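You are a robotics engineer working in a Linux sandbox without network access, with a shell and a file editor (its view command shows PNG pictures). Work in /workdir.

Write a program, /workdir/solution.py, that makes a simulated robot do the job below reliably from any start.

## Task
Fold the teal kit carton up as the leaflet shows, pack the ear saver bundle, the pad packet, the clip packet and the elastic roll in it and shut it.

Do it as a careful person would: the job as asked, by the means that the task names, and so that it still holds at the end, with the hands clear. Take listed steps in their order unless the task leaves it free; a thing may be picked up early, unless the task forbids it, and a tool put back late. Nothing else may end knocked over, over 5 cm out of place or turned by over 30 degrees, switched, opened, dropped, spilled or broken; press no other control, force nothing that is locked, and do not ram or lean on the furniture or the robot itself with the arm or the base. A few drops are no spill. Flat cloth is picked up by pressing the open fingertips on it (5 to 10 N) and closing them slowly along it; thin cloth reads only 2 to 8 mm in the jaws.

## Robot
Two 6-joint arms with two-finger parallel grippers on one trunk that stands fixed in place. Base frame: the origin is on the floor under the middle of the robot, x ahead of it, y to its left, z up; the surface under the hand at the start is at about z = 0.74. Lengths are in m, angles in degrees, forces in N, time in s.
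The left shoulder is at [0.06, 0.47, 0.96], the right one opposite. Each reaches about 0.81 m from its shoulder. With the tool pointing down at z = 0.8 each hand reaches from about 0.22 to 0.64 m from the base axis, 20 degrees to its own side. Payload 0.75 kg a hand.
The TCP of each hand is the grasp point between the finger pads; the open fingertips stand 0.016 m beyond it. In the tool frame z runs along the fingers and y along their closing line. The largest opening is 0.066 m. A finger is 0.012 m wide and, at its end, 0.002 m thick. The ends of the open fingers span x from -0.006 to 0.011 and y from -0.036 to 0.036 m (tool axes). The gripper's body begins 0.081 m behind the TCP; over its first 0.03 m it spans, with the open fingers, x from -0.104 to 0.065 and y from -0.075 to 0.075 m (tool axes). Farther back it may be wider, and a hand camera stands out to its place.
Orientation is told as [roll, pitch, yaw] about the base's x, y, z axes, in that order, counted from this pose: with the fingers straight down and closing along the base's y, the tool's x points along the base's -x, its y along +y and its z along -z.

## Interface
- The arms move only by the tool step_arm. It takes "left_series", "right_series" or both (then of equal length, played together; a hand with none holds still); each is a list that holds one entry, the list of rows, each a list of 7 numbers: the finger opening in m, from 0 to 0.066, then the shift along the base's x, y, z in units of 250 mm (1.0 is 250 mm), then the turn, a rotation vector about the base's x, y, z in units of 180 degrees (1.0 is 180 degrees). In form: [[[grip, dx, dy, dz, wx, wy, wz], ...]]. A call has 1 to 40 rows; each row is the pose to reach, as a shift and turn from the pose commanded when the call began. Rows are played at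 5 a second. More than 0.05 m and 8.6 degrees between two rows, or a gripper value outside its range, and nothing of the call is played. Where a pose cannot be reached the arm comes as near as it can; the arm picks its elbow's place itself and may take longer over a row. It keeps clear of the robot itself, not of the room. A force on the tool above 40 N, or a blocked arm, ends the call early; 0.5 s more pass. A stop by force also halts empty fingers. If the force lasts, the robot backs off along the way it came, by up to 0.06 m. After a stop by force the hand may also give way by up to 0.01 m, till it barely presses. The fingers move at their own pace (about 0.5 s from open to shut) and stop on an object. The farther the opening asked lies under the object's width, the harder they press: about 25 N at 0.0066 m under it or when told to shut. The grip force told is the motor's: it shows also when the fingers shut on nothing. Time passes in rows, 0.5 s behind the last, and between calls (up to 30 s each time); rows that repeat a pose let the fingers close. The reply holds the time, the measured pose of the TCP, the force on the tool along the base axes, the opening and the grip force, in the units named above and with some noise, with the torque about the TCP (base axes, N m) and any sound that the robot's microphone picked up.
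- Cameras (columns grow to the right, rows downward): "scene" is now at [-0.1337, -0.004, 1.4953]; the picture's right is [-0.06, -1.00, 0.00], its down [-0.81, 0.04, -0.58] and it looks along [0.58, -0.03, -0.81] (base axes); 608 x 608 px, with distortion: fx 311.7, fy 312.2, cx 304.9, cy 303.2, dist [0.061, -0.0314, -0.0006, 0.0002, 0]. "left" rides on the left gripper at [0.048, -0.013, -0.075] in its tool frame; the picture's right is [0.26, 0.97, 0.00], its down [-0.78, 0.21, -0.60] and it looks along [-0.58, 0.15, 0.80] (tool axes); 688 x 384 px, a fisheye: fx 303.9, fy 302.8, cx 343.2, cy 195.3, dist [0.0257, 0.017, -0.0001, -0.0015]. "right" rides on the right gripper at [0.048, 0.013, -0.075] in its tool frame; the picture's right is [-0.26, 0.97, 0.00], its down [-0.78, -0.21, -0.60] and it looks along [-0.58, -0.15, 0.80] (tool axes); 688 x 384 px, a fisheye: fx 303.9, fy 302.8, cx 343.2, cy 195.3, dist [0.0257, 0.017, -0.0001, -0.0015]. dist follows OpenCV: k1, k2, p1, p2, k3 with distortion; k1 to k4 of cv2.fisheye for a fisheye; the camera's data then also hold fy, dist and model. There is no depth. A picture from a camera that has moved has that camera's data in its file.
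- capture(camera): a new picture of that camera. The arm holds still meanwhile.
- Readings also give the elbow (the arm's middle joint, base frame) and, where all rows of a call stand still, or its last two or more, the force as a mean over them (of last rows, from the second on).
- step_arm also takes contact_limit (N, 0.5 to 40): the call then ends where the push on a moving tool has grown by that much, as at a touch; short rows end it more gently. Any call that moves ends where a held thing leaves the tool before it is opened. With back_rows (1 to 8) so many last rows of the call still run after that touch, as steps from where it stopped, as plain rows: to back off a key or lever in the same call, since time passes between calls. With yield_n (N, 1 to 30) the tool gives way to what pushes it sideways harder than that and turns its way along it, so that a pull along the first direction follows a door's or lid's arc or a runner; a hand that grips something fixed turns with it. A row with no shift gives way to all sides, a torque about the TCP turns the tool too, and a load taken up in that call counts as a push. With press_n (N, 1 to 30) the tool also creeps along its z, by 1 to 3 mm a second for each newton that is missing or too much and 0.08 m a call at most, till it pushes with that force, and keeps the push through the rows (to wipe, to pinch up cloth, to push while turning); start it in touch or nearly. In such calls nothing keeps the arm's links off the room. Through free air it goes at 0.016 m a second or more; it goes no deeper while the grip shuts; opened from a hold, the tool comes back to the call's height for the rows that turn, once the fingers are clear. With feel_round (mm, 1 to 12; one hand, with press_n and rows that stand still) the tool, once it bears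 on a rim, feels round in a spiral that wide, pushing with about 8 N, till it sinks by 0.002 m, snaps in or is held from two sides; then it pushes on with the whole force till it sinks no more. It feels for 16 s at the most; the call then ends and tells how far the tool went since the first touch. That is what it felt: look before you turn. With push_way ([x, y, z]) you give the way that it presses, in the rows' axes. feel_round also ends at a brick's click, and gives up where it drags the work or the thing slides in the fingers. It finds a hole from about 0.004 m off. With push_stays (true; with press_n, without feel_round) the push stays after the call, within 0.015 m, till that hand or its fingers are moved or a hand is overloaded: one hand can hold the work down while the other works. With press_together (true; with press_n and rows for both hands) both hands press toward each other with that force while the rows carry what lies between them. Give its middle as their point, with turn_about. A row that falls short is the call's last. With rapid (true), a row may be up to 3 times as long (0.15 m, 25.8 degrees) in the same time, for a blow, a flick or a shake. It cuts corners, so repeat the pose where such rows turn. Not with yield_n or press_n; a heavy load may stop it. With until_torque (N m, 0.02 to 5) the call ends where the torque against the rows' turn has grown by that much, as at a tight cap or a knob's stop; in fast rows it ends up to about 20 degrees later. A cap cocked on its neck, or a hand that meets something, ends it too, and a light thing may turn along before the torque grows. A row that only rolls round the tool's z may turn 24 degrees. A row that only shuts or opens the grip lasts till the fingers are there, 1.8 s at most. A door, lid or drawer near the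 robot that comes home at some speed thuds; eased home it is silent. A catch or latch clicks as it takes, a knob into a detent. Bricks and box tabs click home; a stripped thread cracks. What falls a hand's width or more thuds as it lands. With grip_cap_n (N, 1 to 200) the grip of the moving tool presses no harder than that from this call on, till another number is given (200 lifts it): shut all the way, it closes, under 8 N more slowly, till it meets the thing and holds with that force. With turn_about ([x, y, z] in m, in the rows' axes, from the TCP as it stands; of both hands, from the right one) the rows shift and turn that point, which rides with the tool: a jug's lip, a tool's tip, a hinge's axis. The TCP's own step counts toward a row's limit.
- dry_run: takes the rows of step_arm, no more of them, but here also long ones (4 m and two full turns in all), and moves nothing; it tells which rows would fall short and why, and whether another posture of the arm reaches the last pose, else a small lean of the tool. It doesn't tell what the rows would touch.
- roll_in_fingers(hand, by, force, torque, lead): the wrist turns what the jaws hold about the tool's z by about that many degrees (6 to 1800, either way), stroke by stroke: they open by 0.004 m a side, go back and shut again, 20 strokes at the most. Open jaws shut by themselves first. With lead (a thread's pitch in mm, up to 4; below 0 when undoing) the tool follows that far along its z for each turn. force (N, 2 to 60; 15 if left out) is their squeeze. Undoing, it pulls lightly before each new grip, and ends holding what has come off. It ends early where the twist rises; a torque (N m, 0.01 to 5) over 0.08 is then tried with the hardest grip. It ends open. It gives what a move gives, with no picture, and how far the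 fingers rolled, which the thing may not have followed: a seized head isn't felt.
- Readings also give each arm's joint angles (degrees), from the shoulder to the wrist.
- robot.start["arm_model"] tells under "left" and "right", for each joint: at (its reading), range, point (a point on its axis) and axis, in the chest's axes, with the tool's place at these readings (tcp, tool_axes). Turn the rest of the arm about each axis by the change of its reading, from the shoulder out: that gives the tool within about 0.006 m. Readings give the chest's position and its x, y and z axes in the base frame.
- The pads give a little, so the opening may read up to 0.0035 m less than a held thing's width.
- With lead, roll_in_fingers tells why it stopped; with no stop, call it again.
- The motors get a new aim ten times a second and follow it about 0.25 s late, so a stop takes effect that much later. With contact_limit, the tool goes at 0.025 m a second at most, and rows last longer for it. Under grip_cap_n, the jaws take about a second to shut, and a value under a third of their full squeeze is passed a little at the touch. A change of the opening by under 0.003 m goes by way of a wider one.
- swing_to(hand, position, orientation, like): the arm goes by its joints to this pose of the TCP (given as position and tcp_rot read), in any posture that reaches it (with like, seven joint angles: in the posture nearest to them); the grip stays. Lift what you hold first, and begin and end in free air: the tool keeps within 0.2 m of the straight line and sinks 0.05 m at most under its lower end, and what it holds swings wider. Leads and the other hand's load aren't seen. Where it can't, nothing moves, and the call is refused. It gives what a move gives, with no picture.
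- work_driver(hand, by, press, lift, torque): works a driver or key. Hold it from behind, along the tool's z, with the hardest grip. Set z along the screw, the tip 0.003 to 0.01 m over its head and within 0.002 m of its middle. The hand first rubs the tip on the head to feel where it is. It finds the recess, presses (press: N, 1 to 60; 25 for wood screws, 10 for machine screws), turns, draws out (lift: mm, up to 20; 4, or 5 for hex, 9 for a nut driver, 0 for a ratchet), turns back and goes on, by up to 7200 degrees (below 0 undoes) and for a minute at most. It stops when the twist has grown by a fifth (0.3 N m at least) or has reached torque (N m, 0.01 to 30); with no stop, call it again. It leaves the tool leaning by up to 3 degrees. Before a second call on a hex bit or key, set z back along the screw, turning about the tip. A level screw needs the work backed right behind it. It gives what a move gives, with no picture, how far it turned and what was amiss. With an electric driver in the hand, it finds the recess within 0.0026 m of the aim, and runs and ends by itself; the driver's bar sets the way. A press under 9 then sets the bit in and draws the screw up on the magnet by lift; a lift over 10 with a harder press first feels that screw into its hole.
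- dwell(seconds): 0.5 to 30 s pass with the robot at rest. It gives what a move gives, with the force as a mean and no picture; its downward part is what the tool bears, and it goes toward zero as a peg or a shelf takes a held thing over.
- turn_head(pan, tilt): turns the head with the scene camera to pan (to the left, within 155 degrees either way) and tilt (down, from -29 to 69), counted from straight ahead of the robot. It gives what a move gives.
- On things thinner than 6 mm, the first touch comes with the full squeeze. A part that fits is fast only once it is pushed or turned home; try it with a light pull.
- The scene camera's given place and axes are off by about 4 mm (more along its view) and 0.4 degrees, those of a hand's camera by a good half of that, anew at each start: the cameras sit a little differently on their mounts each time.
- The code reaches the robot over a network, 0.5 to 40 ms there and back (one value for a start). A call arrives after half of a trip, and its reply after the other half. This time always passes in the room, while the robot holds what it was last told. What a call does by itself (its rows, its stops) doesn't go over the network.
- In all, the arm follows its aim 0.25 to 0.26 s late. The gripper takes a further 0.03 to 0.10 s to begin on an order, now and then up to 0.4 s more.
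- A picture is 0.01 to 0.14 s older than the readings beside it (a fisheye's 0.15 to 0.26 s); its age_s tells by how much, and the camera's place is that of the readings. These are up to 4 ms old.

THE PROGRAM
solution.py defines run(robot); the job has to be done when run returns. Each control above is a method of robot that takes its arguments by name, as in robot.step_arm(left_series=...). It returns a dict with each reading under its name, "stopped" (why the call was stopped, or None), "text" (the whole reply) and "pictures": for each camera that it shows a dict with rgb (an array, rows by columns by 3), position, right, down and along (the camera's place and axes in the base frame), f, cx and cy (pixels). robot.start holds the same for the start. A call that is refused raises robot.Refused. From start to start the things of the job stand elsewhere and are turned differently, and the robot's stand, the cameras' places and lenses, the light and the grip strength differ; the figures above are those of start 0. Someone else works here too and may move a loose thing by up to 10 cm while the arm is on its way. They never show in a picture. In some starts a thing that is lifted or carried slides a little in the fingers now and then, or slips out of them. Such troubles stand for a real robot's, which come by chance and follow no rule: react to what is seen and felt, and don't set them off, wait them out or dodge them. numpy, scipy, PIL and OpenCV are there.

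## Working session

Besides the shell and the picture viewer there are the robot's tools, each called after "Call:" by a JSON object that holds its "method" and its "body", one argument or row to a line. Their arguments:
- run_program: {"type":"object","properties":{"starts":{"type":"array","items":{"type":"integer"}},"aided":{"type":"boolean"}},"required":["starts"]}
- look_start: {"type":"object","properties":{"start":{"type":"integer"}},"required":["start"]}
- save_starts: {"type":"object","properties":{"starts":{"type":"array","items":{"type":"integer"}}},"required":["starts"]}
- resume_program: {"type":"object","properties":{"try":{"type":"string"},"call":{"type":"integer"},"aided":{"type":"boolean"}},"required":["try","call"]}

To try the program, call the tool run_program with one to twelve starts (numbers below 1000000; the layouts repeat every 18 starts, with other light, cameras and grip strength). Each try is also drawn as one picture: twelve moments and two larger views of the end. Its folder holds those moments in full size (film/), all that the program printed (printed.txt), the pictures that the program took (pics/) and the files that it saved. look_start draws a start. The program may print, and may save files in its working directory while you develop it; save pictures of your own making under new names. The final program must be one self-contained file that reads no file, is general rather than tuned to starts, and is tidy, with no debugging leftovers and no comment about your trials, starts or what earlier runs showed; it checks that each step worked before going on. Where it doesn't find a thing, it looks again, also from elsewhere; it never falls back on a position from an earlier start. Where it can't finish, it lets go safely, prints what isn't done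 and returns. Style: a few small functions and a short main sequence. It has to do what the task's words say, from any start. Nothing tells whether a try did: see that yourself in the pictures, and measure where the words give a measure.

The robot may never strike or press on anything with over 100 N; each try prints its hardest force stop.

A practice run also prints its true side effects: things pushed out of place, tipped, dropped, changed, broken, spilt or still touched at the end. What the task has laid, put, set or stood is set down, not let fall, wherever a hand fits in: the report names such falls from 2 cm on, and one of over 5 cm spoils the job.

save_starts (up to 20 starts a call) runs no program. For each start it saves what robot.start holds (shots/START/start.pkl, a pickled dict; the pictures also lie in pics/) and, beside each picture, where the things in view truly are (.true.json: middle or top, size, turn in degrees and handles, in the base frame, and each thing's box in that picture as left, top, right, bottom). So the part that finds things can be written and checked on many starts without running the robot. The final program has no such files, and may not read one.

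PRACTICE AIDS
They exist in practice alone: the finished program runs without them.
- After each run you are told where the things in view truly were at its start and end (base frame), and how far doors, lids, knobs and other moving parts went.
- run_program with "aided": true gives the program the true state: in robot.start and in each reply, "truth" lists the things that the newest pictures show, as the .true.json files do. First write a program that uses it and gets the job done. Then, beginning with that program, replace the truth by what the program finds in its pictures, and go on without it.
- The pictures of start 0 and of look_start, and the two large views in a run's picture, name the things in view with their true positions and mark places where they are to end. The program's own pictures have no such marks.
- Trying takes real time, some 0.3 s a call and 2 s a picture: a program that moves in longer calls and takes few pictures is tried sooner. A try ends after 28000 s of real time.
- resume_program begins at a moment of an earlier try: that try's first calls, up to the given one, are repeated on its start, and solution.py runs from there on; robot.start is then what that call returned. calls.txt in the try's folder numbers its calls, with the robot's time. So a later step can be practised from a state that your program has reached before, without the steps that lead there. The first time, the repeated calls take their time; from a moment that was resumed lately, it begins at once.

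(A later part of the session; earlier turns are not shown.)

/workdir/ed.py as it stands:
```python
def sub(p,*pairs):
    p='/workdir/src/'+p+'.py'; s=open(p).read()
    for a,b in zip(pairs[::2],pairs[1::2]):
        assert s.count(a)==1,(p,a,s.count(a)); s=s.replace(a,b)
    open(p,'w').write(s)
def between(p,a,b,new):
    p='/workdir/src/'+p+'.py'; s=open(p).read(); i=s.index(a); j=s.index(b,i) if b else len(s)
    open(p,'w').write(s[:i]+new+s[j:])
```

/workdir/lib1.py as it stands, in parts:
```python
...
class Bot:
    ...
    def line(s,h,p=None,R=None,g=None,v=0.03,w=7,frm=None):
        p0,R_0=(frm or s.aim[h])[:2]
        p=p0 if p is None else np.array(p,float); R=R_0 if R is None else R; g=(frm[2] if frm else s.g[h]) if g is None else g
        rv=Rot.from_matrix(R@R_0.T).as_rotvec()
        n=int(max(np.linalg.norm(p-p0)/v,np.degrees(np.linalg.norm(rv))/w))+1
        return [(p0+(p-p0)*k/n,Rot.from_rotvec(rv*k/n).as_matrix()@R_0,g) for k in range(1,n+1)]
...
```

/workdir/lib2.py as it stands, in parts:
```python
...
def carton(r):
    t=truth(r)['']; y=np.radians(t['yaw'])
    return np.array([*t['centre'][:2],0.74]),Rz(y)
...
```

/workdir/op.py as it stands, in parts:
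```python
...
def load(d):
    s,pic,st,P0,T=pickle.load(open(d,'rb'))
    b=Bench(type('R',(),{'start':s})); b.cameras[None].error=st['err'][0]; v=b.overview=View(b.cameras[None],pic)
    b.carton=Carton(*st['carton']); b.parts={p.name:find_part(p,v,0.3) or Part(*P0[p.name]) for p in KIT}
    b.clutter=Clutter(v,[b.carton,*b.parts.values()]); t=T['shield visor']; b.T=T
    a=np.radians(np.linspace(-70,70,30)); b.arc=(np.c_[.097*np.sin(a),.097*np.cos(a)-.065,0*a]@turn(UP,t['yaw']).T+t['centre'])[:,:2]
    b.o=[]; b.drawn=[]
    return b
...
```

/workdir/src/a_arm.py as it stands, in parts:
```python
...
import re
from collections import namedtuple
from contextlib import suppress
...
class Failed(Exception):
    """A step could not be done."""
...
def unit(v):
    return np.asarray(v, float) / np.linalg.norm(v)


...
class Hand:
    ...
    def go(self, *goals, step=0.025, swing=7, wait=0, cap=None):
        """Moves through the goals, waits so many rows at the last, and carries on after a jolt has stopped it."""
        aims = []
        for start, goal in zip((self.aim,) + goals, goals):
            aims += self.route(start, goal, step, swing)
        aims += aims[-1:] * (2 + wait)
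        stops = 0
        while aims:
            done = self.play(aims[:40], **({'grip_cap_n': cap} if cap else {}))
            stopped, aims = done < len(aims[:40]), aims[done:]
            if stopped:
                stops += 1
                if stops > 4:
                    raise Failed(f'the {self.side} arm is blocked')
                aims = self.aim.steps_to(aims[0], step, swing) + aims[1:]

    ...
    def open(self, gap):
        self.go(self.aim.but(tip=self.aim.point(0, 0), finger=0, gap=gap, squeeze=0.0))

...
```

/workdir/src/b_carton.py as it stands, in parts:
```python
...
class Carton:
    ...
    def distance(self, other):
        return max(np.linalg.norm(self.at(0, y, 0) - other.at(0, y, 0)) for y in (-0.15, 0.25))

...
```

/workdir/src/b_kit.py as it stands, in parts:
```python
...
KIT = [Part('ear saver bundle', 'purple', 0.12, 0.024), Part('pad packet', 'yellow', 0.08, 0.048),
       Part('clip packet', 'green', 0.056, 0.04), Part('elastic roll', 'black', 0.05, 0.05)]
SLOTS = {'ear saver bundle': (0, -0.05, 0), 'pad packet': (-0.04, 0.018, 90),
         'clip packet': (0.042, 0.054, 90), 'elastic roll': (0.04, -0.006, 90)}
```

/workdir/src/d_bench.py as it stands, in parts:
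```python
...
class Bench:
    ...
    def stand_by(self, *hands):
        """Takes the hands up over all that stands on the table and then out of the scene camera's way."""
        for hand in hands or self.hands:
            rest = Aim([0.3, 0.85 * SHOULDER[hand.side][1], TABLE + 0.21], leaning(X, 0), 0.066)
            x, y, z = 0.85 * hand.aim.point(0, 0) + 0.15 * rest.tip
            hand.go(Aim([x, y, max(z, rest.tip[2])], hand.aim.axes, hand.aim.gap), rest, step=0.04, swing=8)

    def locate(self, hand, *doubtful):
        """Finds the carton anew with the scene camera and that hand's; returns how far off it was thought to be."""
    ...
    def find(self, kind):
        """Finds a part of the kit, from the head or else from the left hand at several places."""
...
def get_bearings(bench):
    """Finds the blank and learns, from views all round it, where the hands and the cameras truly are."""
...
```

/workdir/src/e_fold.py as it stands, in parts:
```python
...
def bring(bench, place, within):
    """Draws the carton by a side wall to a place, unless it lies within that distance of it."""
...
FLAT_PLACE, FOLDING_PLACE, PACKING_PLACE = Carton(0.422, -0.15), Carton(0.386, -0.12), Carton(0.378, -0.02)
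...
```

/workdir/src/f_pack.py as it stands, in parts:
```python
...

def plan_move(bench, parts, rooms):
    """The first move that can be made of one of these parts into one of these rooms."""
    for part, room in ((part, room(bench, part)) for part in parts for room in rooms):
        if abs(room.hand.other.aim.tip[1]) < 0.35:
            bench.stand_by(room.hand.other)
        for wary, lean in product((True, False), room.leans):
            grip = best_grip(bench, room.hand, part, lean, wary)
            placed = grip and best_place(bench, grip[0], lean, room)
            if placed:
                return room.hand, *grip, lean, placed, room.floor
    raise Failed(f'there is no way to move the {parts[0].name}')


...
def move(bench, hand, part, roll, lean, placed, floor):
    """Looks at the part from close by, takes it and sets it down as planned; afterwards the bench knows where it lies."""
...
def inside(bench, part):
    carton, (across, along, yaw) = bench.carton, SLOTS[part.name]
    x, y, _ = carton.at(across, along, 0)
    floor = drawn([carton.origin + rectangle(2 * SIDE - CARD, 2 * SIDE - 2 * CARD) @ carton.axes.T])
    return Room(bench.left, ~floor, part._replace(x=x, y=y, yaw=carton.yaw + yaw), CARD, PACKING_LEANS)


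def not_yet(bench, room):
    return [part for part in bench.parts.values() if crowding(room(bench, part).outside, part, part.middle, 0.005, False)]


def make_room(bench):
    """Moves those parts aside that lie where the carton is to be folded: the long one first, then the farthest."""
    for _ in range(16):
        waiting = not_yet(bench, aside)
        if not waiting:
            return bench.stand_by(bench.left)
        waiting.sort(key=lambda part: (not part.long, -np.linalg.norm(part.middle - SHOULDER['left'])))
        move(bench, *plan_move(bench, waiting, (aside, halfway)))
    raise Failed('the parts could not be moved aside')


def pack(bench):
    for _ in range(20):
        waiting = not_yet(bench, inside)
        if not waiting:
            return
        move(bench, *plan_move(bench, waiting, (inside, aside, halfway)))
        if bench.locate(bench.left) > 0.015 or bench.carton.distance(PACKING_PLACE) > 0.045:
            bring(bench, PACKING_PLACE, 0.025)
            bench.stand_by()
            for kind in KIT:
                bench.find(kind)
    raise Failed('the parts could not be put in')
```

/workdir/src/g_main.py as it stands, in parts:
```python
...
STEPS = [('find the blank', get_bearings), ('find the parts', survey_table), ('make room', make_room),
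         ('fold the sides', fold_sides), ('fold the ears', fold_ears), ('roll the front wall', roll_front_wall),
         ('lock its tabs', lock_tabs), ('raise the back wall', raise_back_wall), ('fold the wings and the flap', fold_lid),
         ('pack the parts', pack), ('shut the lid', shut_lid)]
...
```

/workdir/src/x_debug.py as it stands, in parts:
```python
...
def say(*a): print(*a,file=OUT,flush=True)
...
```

View /workdir/runs/122_start423/film.png

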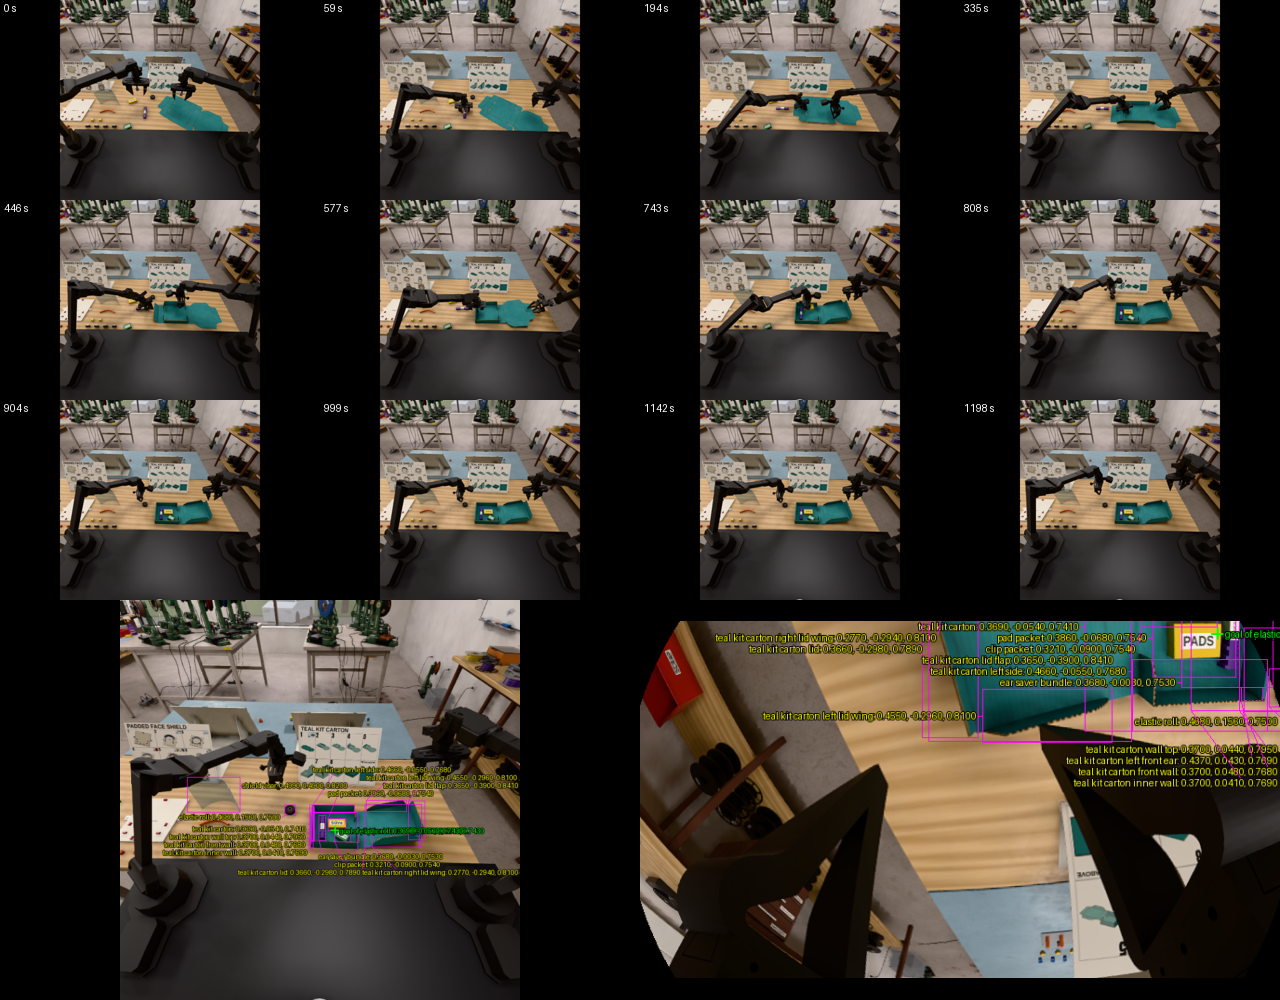

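```bash
cd /workdir; awk '$1>365{printf "%s:%s ", $1, substr($4,1,2)}' runs/122_start423/calls.txt | sed 's/[0-9]*:dr /d/g; s/[0-9]*:st /s/g; s/:ca//g' | cut -c1-1500; echo; ls runs/122_start423/pics | grep png | awk -F_ '$1>390' | sed 's/.png//; s/_scene/S/; s/_left/L/; s/_right/R/' | tr '\n' ' '
```

```text
s367 368 sssss374 375 376 dddds382 sss386 387 sssss393 394 395 ddddss402 ssss407:sw 408:sw sssss414 s416 417 ddddds424 sssssss432 433 434 dddddddds444 sssssss452 453 454 dddddddds464 sssssss472 473 474 dddddddds484 sssssss492 493 494 dddddddds504 sssssss512 513 514 dddddddds524 sssssss532 533 534 dddddddds544 sssssss552 553 554 dddddddds564 sssssss572 573 574 dddddddds584 sssssss592 593 594 dddddddds604 sssssss612 613 614 dddddddds624 sssssss632 633 634 dddddddds644 sssssss652 653 654 dddddddds664 sssssss672 673 674 dddddddds684 sssssss692 693 694 dddddddds704 sssssss712 713 714 dddddddds724 sssssss732 733 734 735:sw 736:sw ss739:sw 740:sw ss

393L 394S 395L 399L 403S 404L 410L 411S 412L 418L 422S 423L 429L 430S 431L 438L 450L 452S 453L 460L 468L 469S 470L 480L 488L 489S 490L 500L 508L 509S 510L 520L 528L 529S 530L 540L 548L 549S 550L 560L 568L 569S 570L 580L 588L 589S 590L 600L 608L 609S 610L 620L 628L 629S 630L 640L 648L 649S 650L 660L 668L 669S 670L 680L 688L 689S 690L 700L 708L 709S 710L 720L 728L 729S 730L 740L 748L 749S 750L 760L 768L 769S 770L 
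```

```bash
cd /workdir && cat > seq.py <<'E'
import sys,glob,cv2,json,numpy as np
def crop(f):
    c=json.load(open(f[:-3]+'json')); d=np.array([.39,-.06,.77])-c['position']; z=d@c['along']
    u,v=int(c['cx']+c['f']*(d@c['right'])/z),int(c['cy']+c['f']*(d@c['down'])/z)
    im=cv2.resize(cv2.imread(f)[v-55:v+55,u-110:u+110],(400,200),interpolation=cv2.INTER_CUBIC)
    cv2.putText(im,f.split('/')[-1][:3],(3,18),0,.6,(0,0,255),2); cv2.line(im,(100,0),(100,200),(255,255,255),1); return im
S=[f for f in sorted(glob.glob('runs/%s/pics/*_scene.png'%sys.argv[1])) if int(sys.argv[2])<=int(f.split('/')[-1][:3])<=int(sys.argv[3])]
T=[crop(f) for f in S]; T+=[T[0]*0]*(-len(T)%4)
cv2.imwrite('pics/a.png',np.vstack([np.hstack(T[i:i+4]) for i in range(0,len(T),4)]))
E
python3 seq.py 122_start423 280 455; grep swing runs/122_start423/calls.txt | tr '\n' ';'
```

```text
1 0.8 s swing_to;2 1.5 s swing_to;73 110.5 s swing_to;74 111.2 s swing_to;77 115.4 s swing_to;78 116.1 s swing_to;81 120.4 s swing_to;82 121.1 s swing_to;159 274.2 s swing_to;160 274.9 s swing_to;164 282.1 s swing_to;165 282.8 s swing_to;261 510.8 s swing_to;262 511.5 s swing_to;265 516.1 s swing_to;266 516.8 s swing_to;279 542.5 s swing_to;280 543.3 s swing_to;407 796.0 s swing_to;408 796.7 s swing_to;735 1189.5 s swing_to;736 1190.2 s swing_to;739 1194.0 s swing_to;740 1194.7 s swing_to;
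```

View /workdir/pics/a.png

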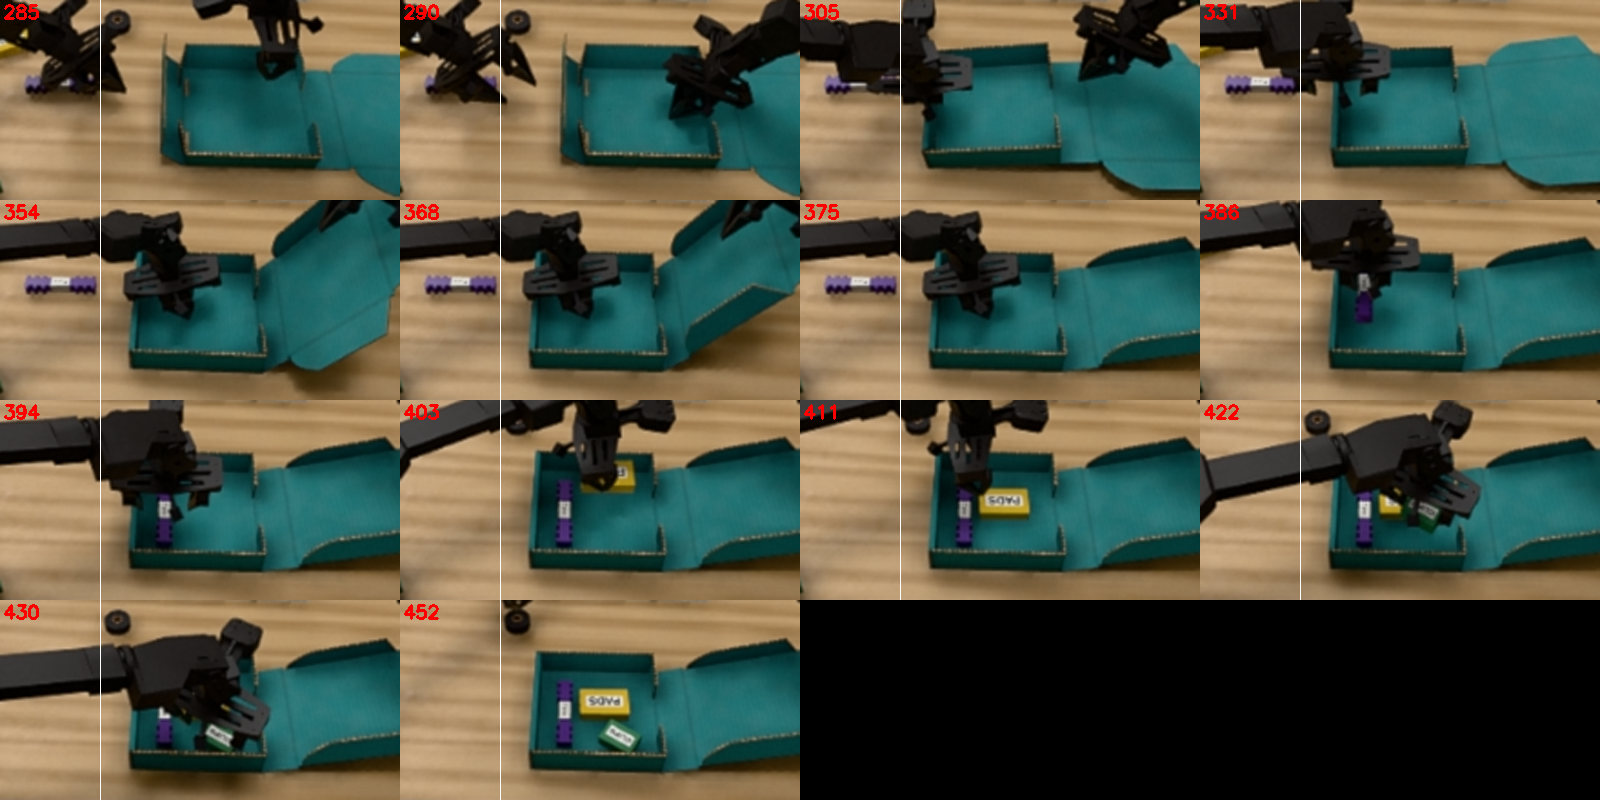

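```bash
cd /workdir && python3 - <<'E'
from ed import *
sub('f_pack','''def plan_move(bench, parts, rooms):
    """The first move that can be made of one of these parts into one of these rooms."""
    for part, room in ((part, room(bench, part)) for part in parts for room in rooms):''','''def plan_move(bench, *choices):
    """The first move that can be made among these pairs of a part and a room."""
    for part, room in ((part, room(bench, part)) for part, room in choices):''',
"{parts[0].name}","{choices[0][0].name}",
"plan_move(bench, waiting, (aside, halfway))","plan_move(bench, *product(waiting, (aside, halfway)))")
between('f_pack','def pack(bench):',None,'''def astray(bench, part):
    return np.linalg.norm(part.middle - inside(bench, part).wish.middle) > 0.014


def keep_in_reach(bench):
    """Looks at the carton; if it has shifted or lies too far for the left hand, draws it back and finds the parts anew."""
    shifted = bench.locate(bench.left) > 0.015 or bench.carton.distance(PACKING_PLACE) > 0.045
    if shifted or (bench.carton.origin - PACKING_PLACE.origin) @ unit(X - Y) > 0.012:
        say('  bring', bench.carton.origin)  # DEBUG
        with suppress(Failed):
            bring(bench, PACKING_PLACE, 0.02)
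        bench.stand_by()
        for kind in KIT:
            bench.find(kind)


def pack(bench):
    """Puts the parts in their slots; where one finds no room, those that lie off their slots are set right first."""
    tidied = set()
    for _ in range(20):
        waiting = not_yet(bench, inside)
        if not waiting:
            return
        untidy = [part for part in bench.parts.values() if part not in waiting and part.name not in tidied and astray(bench, part)]
        first, *later = product(waiting, (inside, aside, halfway))
        hand, part, *how = plan_move(bench, first, *product(untidy, [inside]), *later)
        tidied |= {part.name} & {other.name for other in untidy}
        move(bench, hand, part, *how)
        keep_in_reach(bench)
    raise Failed('the parts could not be put in')
''')
E
cat mk.py; ls *.py | tr '\n' ' '; for d in runs/11[2347]_*; do awk '/== mark 9/{f=1} f&&/ see /{print $3; exit}' $d/out.txt; done | tr '\n' ' '
```

```text
"""mk.py final | mk.py stop | mk.py run:mark:stop[:function] ... [extra.py]"""
import sys,glob,pickle,base64,zlib
src=''.join(open(f).read().rstrip('\n')+'\n' for f in sorted(glob.glob('src/[a-g]_*.py')))
if sys.argv[1]=='final':
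    src=''.join(l for l in src.splitlines(True) if '# DEBUG' not in l)
else:
    src+=open('src/x_debug.py').read()
    for a in sys.argv[1:]:
        if a.isdigit(): src+='STOP=%s\n'%a
        elif a.endswith('.py'): src+=open(a).read()
        else:
            run,key,stop,*f=a.split(':'); d=glob.glob('runs/'+run.replace('_','*')+'*')[0]
            call,s=pickle.load(open(d+'/states.pkl','rb'))[int(key) if key.isdigit() else key]
            t=[float(l.split()[6]) for l in open(d+'/out.txt') if l.startswith('== mark %s '%key)][0]
            src+='RESUMES[%r]=%r\n'%(t,(int(key) if key.isdigit() else 99,call,int(stop),base64.b64encode(zlib.compress(pickle.dumps(s))).decode(),f))
            print('resume',d[5:],call)
compile(src,'s','exec'); open('solution.py','w').write(src)
cam.py cl.py cv.py dry.py ed.py ends.py ex.py ex_front.py fork0.py geo0.py head.py lay.py lg.py lib0.py lib1.py lib2.py lj.py m1.py m2.py m3.py mk.py mkb.py mkov.py mkset.py mont.py mv.py op.py op2.py pt.py pv.py q.py rl.py rp.py sc.py seq.py sm.py solution.py t.py t1.py t2.py tp.py unused.py vis0.py vt.py 374,-24/177.7 369,-21/178.8 368,-25/179.0 366,-29/178.9 372,-23/177.6 359,-19/177.5 369,-13/179.2 366,-29/178.1 372,-20/179.3 375,-22/178.2 372,-23/179.4 372,-20/178.6 367,-18/179.3 371,-22/178.4 378,-23/180.5 364,-23/178.7 371,-27/179.6 371,-26/178.7 368,-20/178.2 371,-24/179.2 366,-20/175.5 363,-55/177.5 369,-20/179.4 384,-10/177.5 363,-21/178.8 375,-20/177.6 368,-27/179.7 378,1/183.1 360,-24/177.7 378,-13/179.5 370,-20/177.3 355,-23/177.8 376,-15/179.7 370,-21/179.9 361,-26/179.0 370,-18/178.0 373,-14/179.1 363,-19/179.0 374,-13/177.0 374,-20/178.6 370,-25/178.2 366,-17/178.7 
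```

```bash
cd /workdir && python3 - <<'E'
from ed import *
sub('f_pack','''        with suppress(Failed):
            bring(bench, PACKING_PLACE, 0.02)
''','''        bring(bench, PACKING_PLACE, 0.022)
''','unit(X - Y) > 0.012','unit(X - Y) > 0.01')
E
sed -n '/^def run/,$p' src/x_debug.py
```

```text
def run(robot):
    global FIRST,BASE,STOP,STATE,EXTRA
    if robot.start['clock']>1: FIRST,BASE,STOP,STATE,EXTRA=RESUMES[min(RESUMES,key=lambda t:abs(t-robot.start['clock']))]
    b=Bench(Spy(robot))
    try:
        if STATE: restore(b,pickle.loads(zlib.decompress(base64.b64decode(STATE))))
        for i,(name,step) in enumerate(STEPS):
            if FIRST<=i<STOP: step(b); mark(b,i+1)
        for f in EXTRA: globals()[f](b)
    except Failed as e: say('FAILED',e)
    except Exception: say(traceback.format_exc())
    finally: pickle.dump((robot.start,LOG),open('log.pkl','wb')); pickle.dump({**STATES,'end':(0,state(b))},open('states.pkl','wb'))
```

```bash
cd /workdir && cat > ex.py <<'E'
def bad_pack(b):
    if abs(YAW0-147)>4:
        good=dict(SLOTS); SLOTS['pad packet']=(-0.012,0.014,90); SLOTS['clip packet']=(0.048,0.03,60)
        roll=b.parts.pop('elastic roll'); kit=KIT.pop(); pack(b); KIT.append(kit); b.parts[roll.name]=roll; SLOTS.update(good); say('--- slots restored')
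    pack(b)
def bearings2(b):
    global YAW0
    get_bearings(b); YAW0=b.carton.yaw
STEPS[0]=('b',bearings2); STEPS[9]=('pack',bad_pack)
E
python3 mk.py 99 ex.py
```

```text
(no output)
```

Call:
{"method": "run_program", "body": {
  "starts": [423,420,421],
  "aided": true
}}

```text
start 423: the program ran to its end; ended at 893 s after 465 calls; force stops 8, the hardest at 40 N; side effects: none; picture: runs/123_start423/film.png
truly, at the start (base frame, m): teal kit carton middle [0.416, -0.192, 0.741], turned 147.0 degrees; ear saver bundle middle [0.381, 0.146, 0.75], turned -176.0 degrees; teal kit carton inside top [0.415, -0.194, 0.743], turned 147.0 degrees; pad packet middle [0.519, 0.286, 0.751], turned 116.0 degrees; clip packet middle [0.238, 0.269, 0.751], turned -61.0 degrees; elastic roll middle [0.574, 0.088, 0.75], turned -160.0 degrees; teal kit carton right side middle [0.313, -0.125, 0.741], turned to 0.0 degrees (shut 90.0, open 0.0); teal kit carton right front ear middle [0.383, -0.018, 0.741], turned to -0.0 degrees (shut 90.0, open 0.0); teal kit carton right back ear middle [0.243, -0.232, 0.741], turned to 0.0 degrees (shut 90.0, open 0.0); teal kit carton front wall middle [0.486, -0.085, 0.741], turned to -0.0 degrees (shut 90.0, open 0.0); teal kit carton back wall middle [0.346, -0.3, 0.741], turned to -0.0 degrees (shut 90.0, open 0.0); teal kit carton wall top middle [0.503, -0.06, 0.741], turned to -0.0 degrees (shut 90.0, open 0.0); teal kit carton inner wall middle [0.519, -0.036, 0.741], turned to 0.0 degrees (shut 90.0, open 0.0); teal kit carton left side middle [0.519, -0.26, 0.741], turned to 0.0 degrees (shut 90.0, open 0.0); teal kit carton right lid wing middle [0.182, -0.344, 0.741], turned to 0.0 degrees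 (shut 90.0, open 0.0); teal kit carton left front ear middle [0.589, -0.153, 0.741], turned to -0.0 degrees (shut 90.0, open 0.0)
truly, at the end (base frame, m): teal kit carton middle [0.379, -0.023, 0.741], turned 178.0 degrees; teal kit carton inside top [0.379, -0.025, 0.743], turned 178.0 degrees; wide pad middle [0.245, 0.38, 0.749], turned -85.0 degrees; wide pad middle [0.245, 0.45, 0.749], turned -88.0 degrees; temple pad middle [0.3, 0.515, 0.749], turned -86.0 degrees; chin guard middle [0.391, 0.49, 0.747], turned -88.0 degrees; wide pad middle [0.245, 0.52, 0.749], turned -94.0 degrees; shield visor middle [0.499, 0.49, 0.82], turned -93.0 degrees; temple pad middle [0.3, 0.58, 0.749], turned -93.0 degrees; wide pad middle [0.245, 0.59, 0.749], turned -87.0 degrees; teal kit carton back wall middle [0.376, -0.125, 0.768], turned to 87.8 degrees (shut 90.0, open 0.0); teal kit carton wall top middle [0.382, 0.076, 0.794], turned to 90.7 degrees (shut 90.0, open 0.0); teal kit carton front wall middle [0.382, 0.079, 0.768], turned to 89.5 degrees (shut 90.0, open 0.0); teal kit carton inner wall middle [0.382, 0.072, 0.768], turned to 88.6 degrees (shut 90.0, open 0.0); teal kit carton lid middle [0.379, -0.03, 0.792], turned to 93.6 degrees (shut 90.0, open 0.0); teal kit carton right lid wing middle [0.291, -0.024, 0.771], turned to 99.3 degrees (shut 90.0, open 0.0)
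truly, parts that move: teal kit carton right side turns from 90 (shut) to 0 (open) degrees: 0 at the start, -0.1 to 149.7 on the way, 91.1 at the end; teal kit carton right front ear turns from 90 (shut) to 0 (open) degrees: -0 at the start, -33.6 to 150.6 on the way, 89.6 at the end; teal kit carton right back ear turns from 90 (shut) to 0 (open) degrees: 0 at the start, -34.1 to 172 on the way, 89.5 at the end; teal kit carton front wall turns from 90 (shut) to 0 (open) degrees: -0 at the start, -0 to 90.6 on the way, 89.5 at the end; teal kit carton back wall turns from 90 (shut) to 0 (open) degrees: -0 at the start, -3.3 to 90.5 on the way, 87.8 at the end; teal kit carton wall top turns from 90 (shut) to 0 (open) degrees: -0 at the start, -0.1 to 91 on the way, 90.7 at the end; teal kit carton inner wall turns from 90 (shut) to 0 (open) degrees: 0 at the start, -0.1 to 113.5 on the way, 88.6 at the end; teal kit carton left side turns from 90 (shut) to 0 (open) degrees: 0 at the start, -0.3 to 132.9 on the way, 89.4 at the end

start 420: the program ran to its end; ended at 903 s after 470 calls; force stops 2, the hardest at 40 N; side effects: none; picture: runs/123_start420/film.png
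truly, at the start (base frame, m): teal kit carton middle [0.304, -0.138, 0.741], turned -179.0 degrees; ear saver bundle middle [0.243, 0.178, 0.75], turned -84.0 degrees; teal kit carton inside top [0.304, -0.14, 0.743], turned -179.0 degrees; pad packet middle [0.488, 0.204, 0.751], turned -149.0 degrees; clip packet middle [0.389, 0.292, 0.751], turned 84.0 degrees; elastic roll middle [0.558, 0.021, 0.75], turned 102.0 degrees; teal kit carton front wall middle [0.301, -0.01, 0.741], turned to -0.0 degrees (shut 90.0, open 0.0); teal kit carton left side middle [0.427, -0.136, 0.741], turned to 0.0 degrees (shut 90.0, open 0.0); teal kit carton left front ear middle [0.424, -0.009, 0.741], turned to -0.0 degrees (shut 90.0, open 0.0); teal kit carton wall top middle [0.301, 0.02, 0.741], turned to -0.0 degrees (shut 90.0, open 0.0); teal kit carton inner wall middle [0.3, 0.049, 0.741], turned to 0.0 degrees (shut 90.0, open 0.0); shield visor middle [0.499, 0.49, 0.82], turned -93.0 degrees; teal kit carton right side middle [0.18, -0.14, 0.741], turned to -0.0 degrees (shut 90.0, open 0.0); teal kit carton right front ear middle [0.178, -0.013, 0.741], turned to -0.0 degrees (shut 90.0, open 0.0); teal kit carton back wall middle [0.306, -0.267, 0.741], turned to -0.0 degrees (shut 90.0, open 0.0); teal kit carton left back ear middle [0.429, -0.264, 0.741], turned to 0.0 degrees (shut 90.0, open 0.0)
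truly, at the end (base frame, m): teal kit carton middle [0.367, -0.014, 0.741], turned 179.0 degrees; teal kit carton inside top [0.367, -0.016, 0.743], turned 179.0 degrees; wide pad middle [0.245, 0.38, 0.749], turned -85.0 degrees; wide pad middle [0.245, 0.45, 0.749], turned -88.0 degrees; temple pad middle [0.3, 0.515, 0.749], turned -86.0 degrees; wide pad middle [0.245, 0.52, 0.749], turned -94.0 degrees; chin guard middle [0.391, 0.49, 0.747], turned -88.0 degrees; shield visor middle [0.499, 0.49, 0.82], turned -93.0 degrees; temple pad middle [0.3, 0.58, 0.749], turned -93.0 degrees; wide pad middle [0.245, 0.59, 0.749], turned -87.0 degrees; teal kit carton right back ear middle [0.297, -0.111, 0.768], turned to 89.5 degrees (shut 90.0, open 0.0); teal kit carton back wall middle [0.365, -0.117, 0.768], turned to 87.7 degrees (shut 90.0, open 0.0); teal kit carton wall top middle [0.369, 0.084, 0.794], turned to 90.8 degrees (shut 90.0, open 0.0); teal kit carton front wall middle [0.369, 0.087, 0.768], turned to 89.5 degrees (shut 90.0, open 0.0); teal kit carton inner wall middle [0.369, 0.08, 0.768], turned to 88.5 degrees (shut 90.0, open 0.0); teal kit carton lid middle [0.367, -0.021, 0.792], turned to 93.5 degrees (shut 90.0, open 0.0)
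truly, parts that move: teal kit carton front wall turns from 90 (shut) to 0 (open) degrees: -0 at the start, -0.5 to 90.5 on the way, 89.5 at the end; teal kit carton left side turns from 90 (shut) to 0 (open) degrees: 0 at the start, -0.1 to 144.5 on the way, 90.7 at the end; teal kit carton left front ear turns from 90 (shut) to 0 (open) degrees: -0 at the start, -18.4 to 155.4 on the way, 89.6 at the end; teal kit carton wall top turns from 90 (shut) to 0 (open) degrees: -0 at the start, -0.1 to 96 on the way, 90.8 at the end; teal kit carton inner wall turns from 90 (shut) to 0 (open) degrees: 0 at the start, 0 to 112.8 on the way, 88.5 at the end; teal kit carton right side turns from 90 (shut) to 0 (open) degrees: -0 at the start, -0.1 to 147.3 on the way, 89.5 at the end; teal kit carton right front ear turns from 90 (shut) to 0 (open) degrees: -0 at the start, -26.3 to 152.5 on the way, 89.6 at the end; teal kit carton back wall turns from 90 (shut) to 0 (open) degrees: -0 at the start, -3 to 90.5 on the way, 87.7 at the end

start 421: the program ran to its end; ended at 1257 s after 787 calls; force stops 1, the hardest at 40 N; side effects: none; picture: runs/123_start421/film.png
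truly, at the start (base frame, m): teal kit carton middle [0.392, -0.112, 0.741], turned 157.0 degrees; ear saver bundle middle [0.268, 0.258, 0.75], turned 41.0 degrees; teal kit carton inside top [0.392, -0.113, 0.743], turned 157.0 degrees; pad packet middle [0.545, 0.148, 0.751], turned -6.0 degrees; clip packet middle [0.456, 0.219, 0.751], turned -101.0 degrees; elastic roll middle [0.308, 0.144, 0.75], turned 180.0 degrees; shield visor middle [0.499, 0.49, 0.82], turned -93.0 degrees; teal kit carton right side middle [0.279, -0.064, 0.741], turned to 0.0 degrees (shut 90.0, open 0.0); wide pad middle [0.245, 0.38, 0.749], turned -85.0 degrees; chin guard middle [0.391, 0.49, 0.747], turned -88.0 degrees; teal kit carton front wall middle [0.442, 0.006, 0.741], turned to -0.0 degrees (shut 90.0, open 0.0); teal kit carton right front ear middle [0.329, 0.054, 0.741], turned to -0.0 degrees (shut 90.0, open 0.0); wide pad middle [0.245, 0.45, 0.749], turned -88.0 degrees; teal kit carton wall top middle [0.454, 0.034, 0.741], turned to -0.0 degrees (shut 90.0, open 0.0); temple pad middle [0.3, 0.515, 0.749], turned -86.0 degrees; teal kit carton back wall middle [0.343, -0.23, 0.741], turned to -0.0 degrees (shut 90.0, open 0.0)
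truly, at the end (base frame, m): teal kit carton middle [0.375, -0.028, 0.741], turned 178.0 degrees; ear saver bundle middle [0.374, 0.022, 0.753], turned 179.0 degrees; teal kit carton inside top [0.375, -0.029, 0.743], turned 178.0 degrees; pad packet middle [0.417, -0.041, 0.754], turned -90.0 degrees; clip packet middle [0.328, -0.051, 0.754], turned -126.0 degrees; elastic roll middle [0.3, 0.157, 0.75], turned 137.0 degrees; teal kit carton wall top middle [0.379, 0.071, 0.794], turned to 92.4 degrees (shut 90.0, open 0.0); teal kit carton lid flap middle [0.36, -0.366, 0.835], turned to 69.8 degrees (shut 90.0, open 0.0); teal kit carton front wall middle [0.379, 0.074, 0.768], turned to 89.5 degrees (shut 90.0, open 0.0); teal kit carton inner wall middle [0.379, 0.067, 0.768], turned to 86.8 degrees (shut 90.0, open 0.0); teal kit carton right lid wing middle [0.276, -0.266, 0.807], turned to 99.4 degrees (shut 90.0, open 0.0); teal kit carton right side middle [0.279, -0.024, 0.768], turned to 91.2 degrees (shut 90.0, open 0.0); wide pad middle [0.245, 0.38, 0.749], turned -85.0 degrees; teal kit carton lid middle [0.364, -0.272, 0.786], turned to -1.7 degrees (shut 90.0, open 0.0); teal kit carton left lid wing middle [0.452, -0.273, 0.807], turned to 101.5 degrees (shut 90.0, open 0.0); teal kit carton left side middle [0.471, -0.032, 0.768], turned to 90.8 degrees (shut 90.0, open 0.0)
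truly, parts that move: teal kit carton right side turns from 90 (shut) to 0 (open) degrees: 0 at the start, -0.1 to 148.9 on the way, 91.2 at the end; teal kit carton front wall turns from 90 (shut) to 0 (open) degrees: -0 at the start, -0 to 90.5 on the way, 89.5 at the end; teal kit carton right front ear turns from 90 (shut) to 0 (open) degrees: -0 at the start, -30.8 to 150.9 on the way, 89.6 at the end; teal kit carton wall top turns from 90 (shut) to 0 (open) degrees: -0 at the start, -0.1 to 96 on the way, 92.4 at the end; teal kit carton back wall turns from 90 (shut) to 0 (open) degrees: -0 at the start, -3.2 to 82.6 on the way, 18.3 at the end; teal kit carton lid turns from 90 (shut) to 0 (open) degrees: 0 at the start, -1.7 to 13 on the way, -1.7 at the end; teal kit carton lid flap turns from 90 (shut) to 0 (open) degrees: 0 at the start, -1.4 to 70.6 on the way, 69.8 at the end; teal kit carton left lid wing turns from 90 (shut) to 0 (open) degrees: 0 at the start, -0.1 to 172 on the way, 101.5 at the end
```

```bash
cd /workdir; for s in 420 421; do echo == $s; awk '/== mark 9/{f=1} f' runs/123_start$s/out.txt | grep -v "follow\|close look\|at part\|carried\| see " | cut -c1-110 | head -22; done; echo; grep -i -B1 "stop" runs/123_start423/out.txt | cut -c1-170
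```

```text
== 420
== mark 9 call 318 t 682.0 C368,-18,741/179/0
move ear saver bundle left yaw -84 roll 19 lean 12 to 0.372 0.025 0
   ear  250,175/-86 s0.48 err 7,-3/-2 z10
   ear  378,24/0 s0.45 err 9,-5/-1 z13
move pad packet left yaw 32 roll 0 lean 12 to 0.383 -0.038 -90
   pad  495,198/30 s0.50 err 8,-6/-1 z11
   pad  381,-39/-90 s0.53 err 1,-8/-1 z14
move clip packet left yaw 262 roll 0 lean 12 to 0.325 -0.053 -105
   clip 395,285/262 s0.49 err 6,-7/-2 z11
   clip 323,-54/-103 s0.49 err 1,-7/0 z14
--- slots restored
move pad packet left yaw -90 roll 0 lean 12 to 0.410 -0.043 -90
   pad  388,-42/-90 s0.50 err 4,-10/-2 z14
   pad  410,-41/-90 s0.51 err 2,-8/-1 z14
move clip packet left yaw -103 roll 0 lean 12 to 0.328 -0.080 -90
   clip 323,-54/-103 s0.50 err 1,-6/0 z14
   clip 323,-82/-92 s0.50 err 3,-9/-3 z14
move elastic roll left yaw -30 roll 0 lean 12 to 0.328 -0.018 -90
   elas 540,145/-30 s0.61 err 4,-8/0 z10
   elas 324,-23/-90 s0.67 err 3,-9/0 z13
== mark 10 call 437 t 841.4 C363,-19,741/179/0
443 lid up r e0,-1,0 F-1 g65.9/0 bw=79 l=6 C363,-16,742/179/0
== 421
== mark 9 call 339 t 717.9 
move ear saver bundle left yaw 222 roll 0 lean 12 to 0.375 0.027 0
   ear  262,258/222 s0.46 err -6,-1/1 z10
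   ear  377,27/0 s0.44 err 4,2/1 z13
move pad packet left yaw -6 roll 0 lean 12 to 0.383 -0.038 -90
   pad  545,150/-4 s0.38 err -0,2/2 z11
   pad  386,-38/-90 s0.51 err 0,-3/2 z14
move clip packet left yaw 260 roll 0 lean 12 to 0.328 -0.053 -120
   clip 452,220/260 s0.41 err -4,1/1 z11
   clip 327,-55/-118 s0.42 err -2,-3/2 z14
--- slots restored
move pad packet left yaw -90 roll 0 lean 12 to 0.413 -0.045 -90
   pad  391,-40/-90 s0.41 err 0,-2/0 z14
   pad  418,-42/-90 s0.52 err 1,-1/0 z14
move clip packet left yaw -118 roll 0 lean 12 to 0.330 -0.078 -90
   clip 327,-52/-128 s0.38 err -1,-1/-2 z14
move elastic roll left yaw -50 roll 0 lean 0 to 0.295 0.160 -90
   elas 295,162/-50 s0.67 err -3,0/0 z10
   elas 295,160/-90 s0.65 err -3,-0/0 z10
move elastic roll left yaw -50 roll 0 lean 0 to 0.295 0.160 -90
   elas 295,160/-50 s0.66 err -3,-0/0 z10
   elas 295,157/-90 s0.64 err -3,-1/0 z10

74 hold r e-1,-2,0 F20 g0.0/26 
STOP 16 stopped in row 5 (right hand): the force on the tool passed its limit at 40 N (t
STOP 15 stopped in row 7 (right hand): the force on the tool passed its limit at 40 N (t
STOP 12 stopped in row 7 (right hand): the force on the tool passed its limit at 40 N (t
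--
138 over r e-4,1,4 F17 g20.4/8 rs=150 rfe=-34 rbe=-34 C376,-159,741/179/0
STOP 20 stopped in row 2 (right hand): the force on the tool passed its limit at 40 N (t
STOP 22 stopped in row 6 (right hand): the force on the tool passed its limit at 40 N (t
--
159 top r e-2,-2,0 F16 g40.1/11 ls=81 
STOP 11 stopped in row 6 (right hand): the force on the tool passed its limit at 40 N (t
--
170 carried r e1,-1,2 F0 g1.9/33 ls=89 C384,-129,742/180/0
STOP 39 stopped in row 31 (right hand): the held thing left the tool; the commanded pose
--
269 see 383,-129/180.0 err 2,3/-0.0
STOP 39 stopped in row 37 (left hand): the force on the tool passed its limit at 40 N (t
STOP 7 stopped in row 6 (left hand): the force on the tool passed its limit at 40 N (th
```

```bash
cd /workdir && python3 - <<'E'
from ed import *
between('f_pack','def pack(bench):',None,'''def pack(bench):
    """Puts the parts in their slots; where one finds no room, those that lie off their slots are set right first."""
    tries = Counter()
    for _ in range(20):
        waiting = not_yet(bench, inside)
        if not waiting:
            return
        untidy = [part for part in bench.parts.values() if part not in waiting and tries[part.name] < 5 and astray(bench, part)]
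        first, *later = product(waiting, (inside, aside, halfway))
        hand, part, *how = plan_move(bench, first, *product(sorted(untidy, key=lambda p: tries[p.name]), [inside]), *later)
        tries[part.name] += 1
        move(bench, hand, part, *how)
        keep_in_reach(bench)
    raise Failed('the parts could not be put in')
''')
sub('a_arm','from collections import namedtuple','from collections import Counter, namedtuple','if stops > 4:','if stops > 6:')
E
python3 mk.py final; python3 unused.py; sed -i 's/^bring=lambda.*/keep_in_reach=lambda *a:0/' op.py; timeout 200 python3 op.py 114 2>&1 | cut -c1-200 | head -5
```

```text
unused run
undefined set()
140 1703
114 340 eaL0:99 elL0:99 eaI12:99 paI12:99 clI12:63 elI12:96 9s
114 335 eaL0:55 paL0:74 elL0:99 eaI12:38/e paI12:58 clI12:99 elI12:99 10s
114 328 paL10:58 elL0:61 clL0:99 eaI12:35/e paI12:58 clI12:99 elI12:52 11s
114 325 eaL0:50/4 paR0:99 elL0:71 paL0:50//s clL0:72 eaI12:34/8 paI12:54 clI12:99 elI12:71 13s
114 341 eaL0:99 clL0:99 eaI12:99 paI12:99 clI12:99 elI12:99 11s
```

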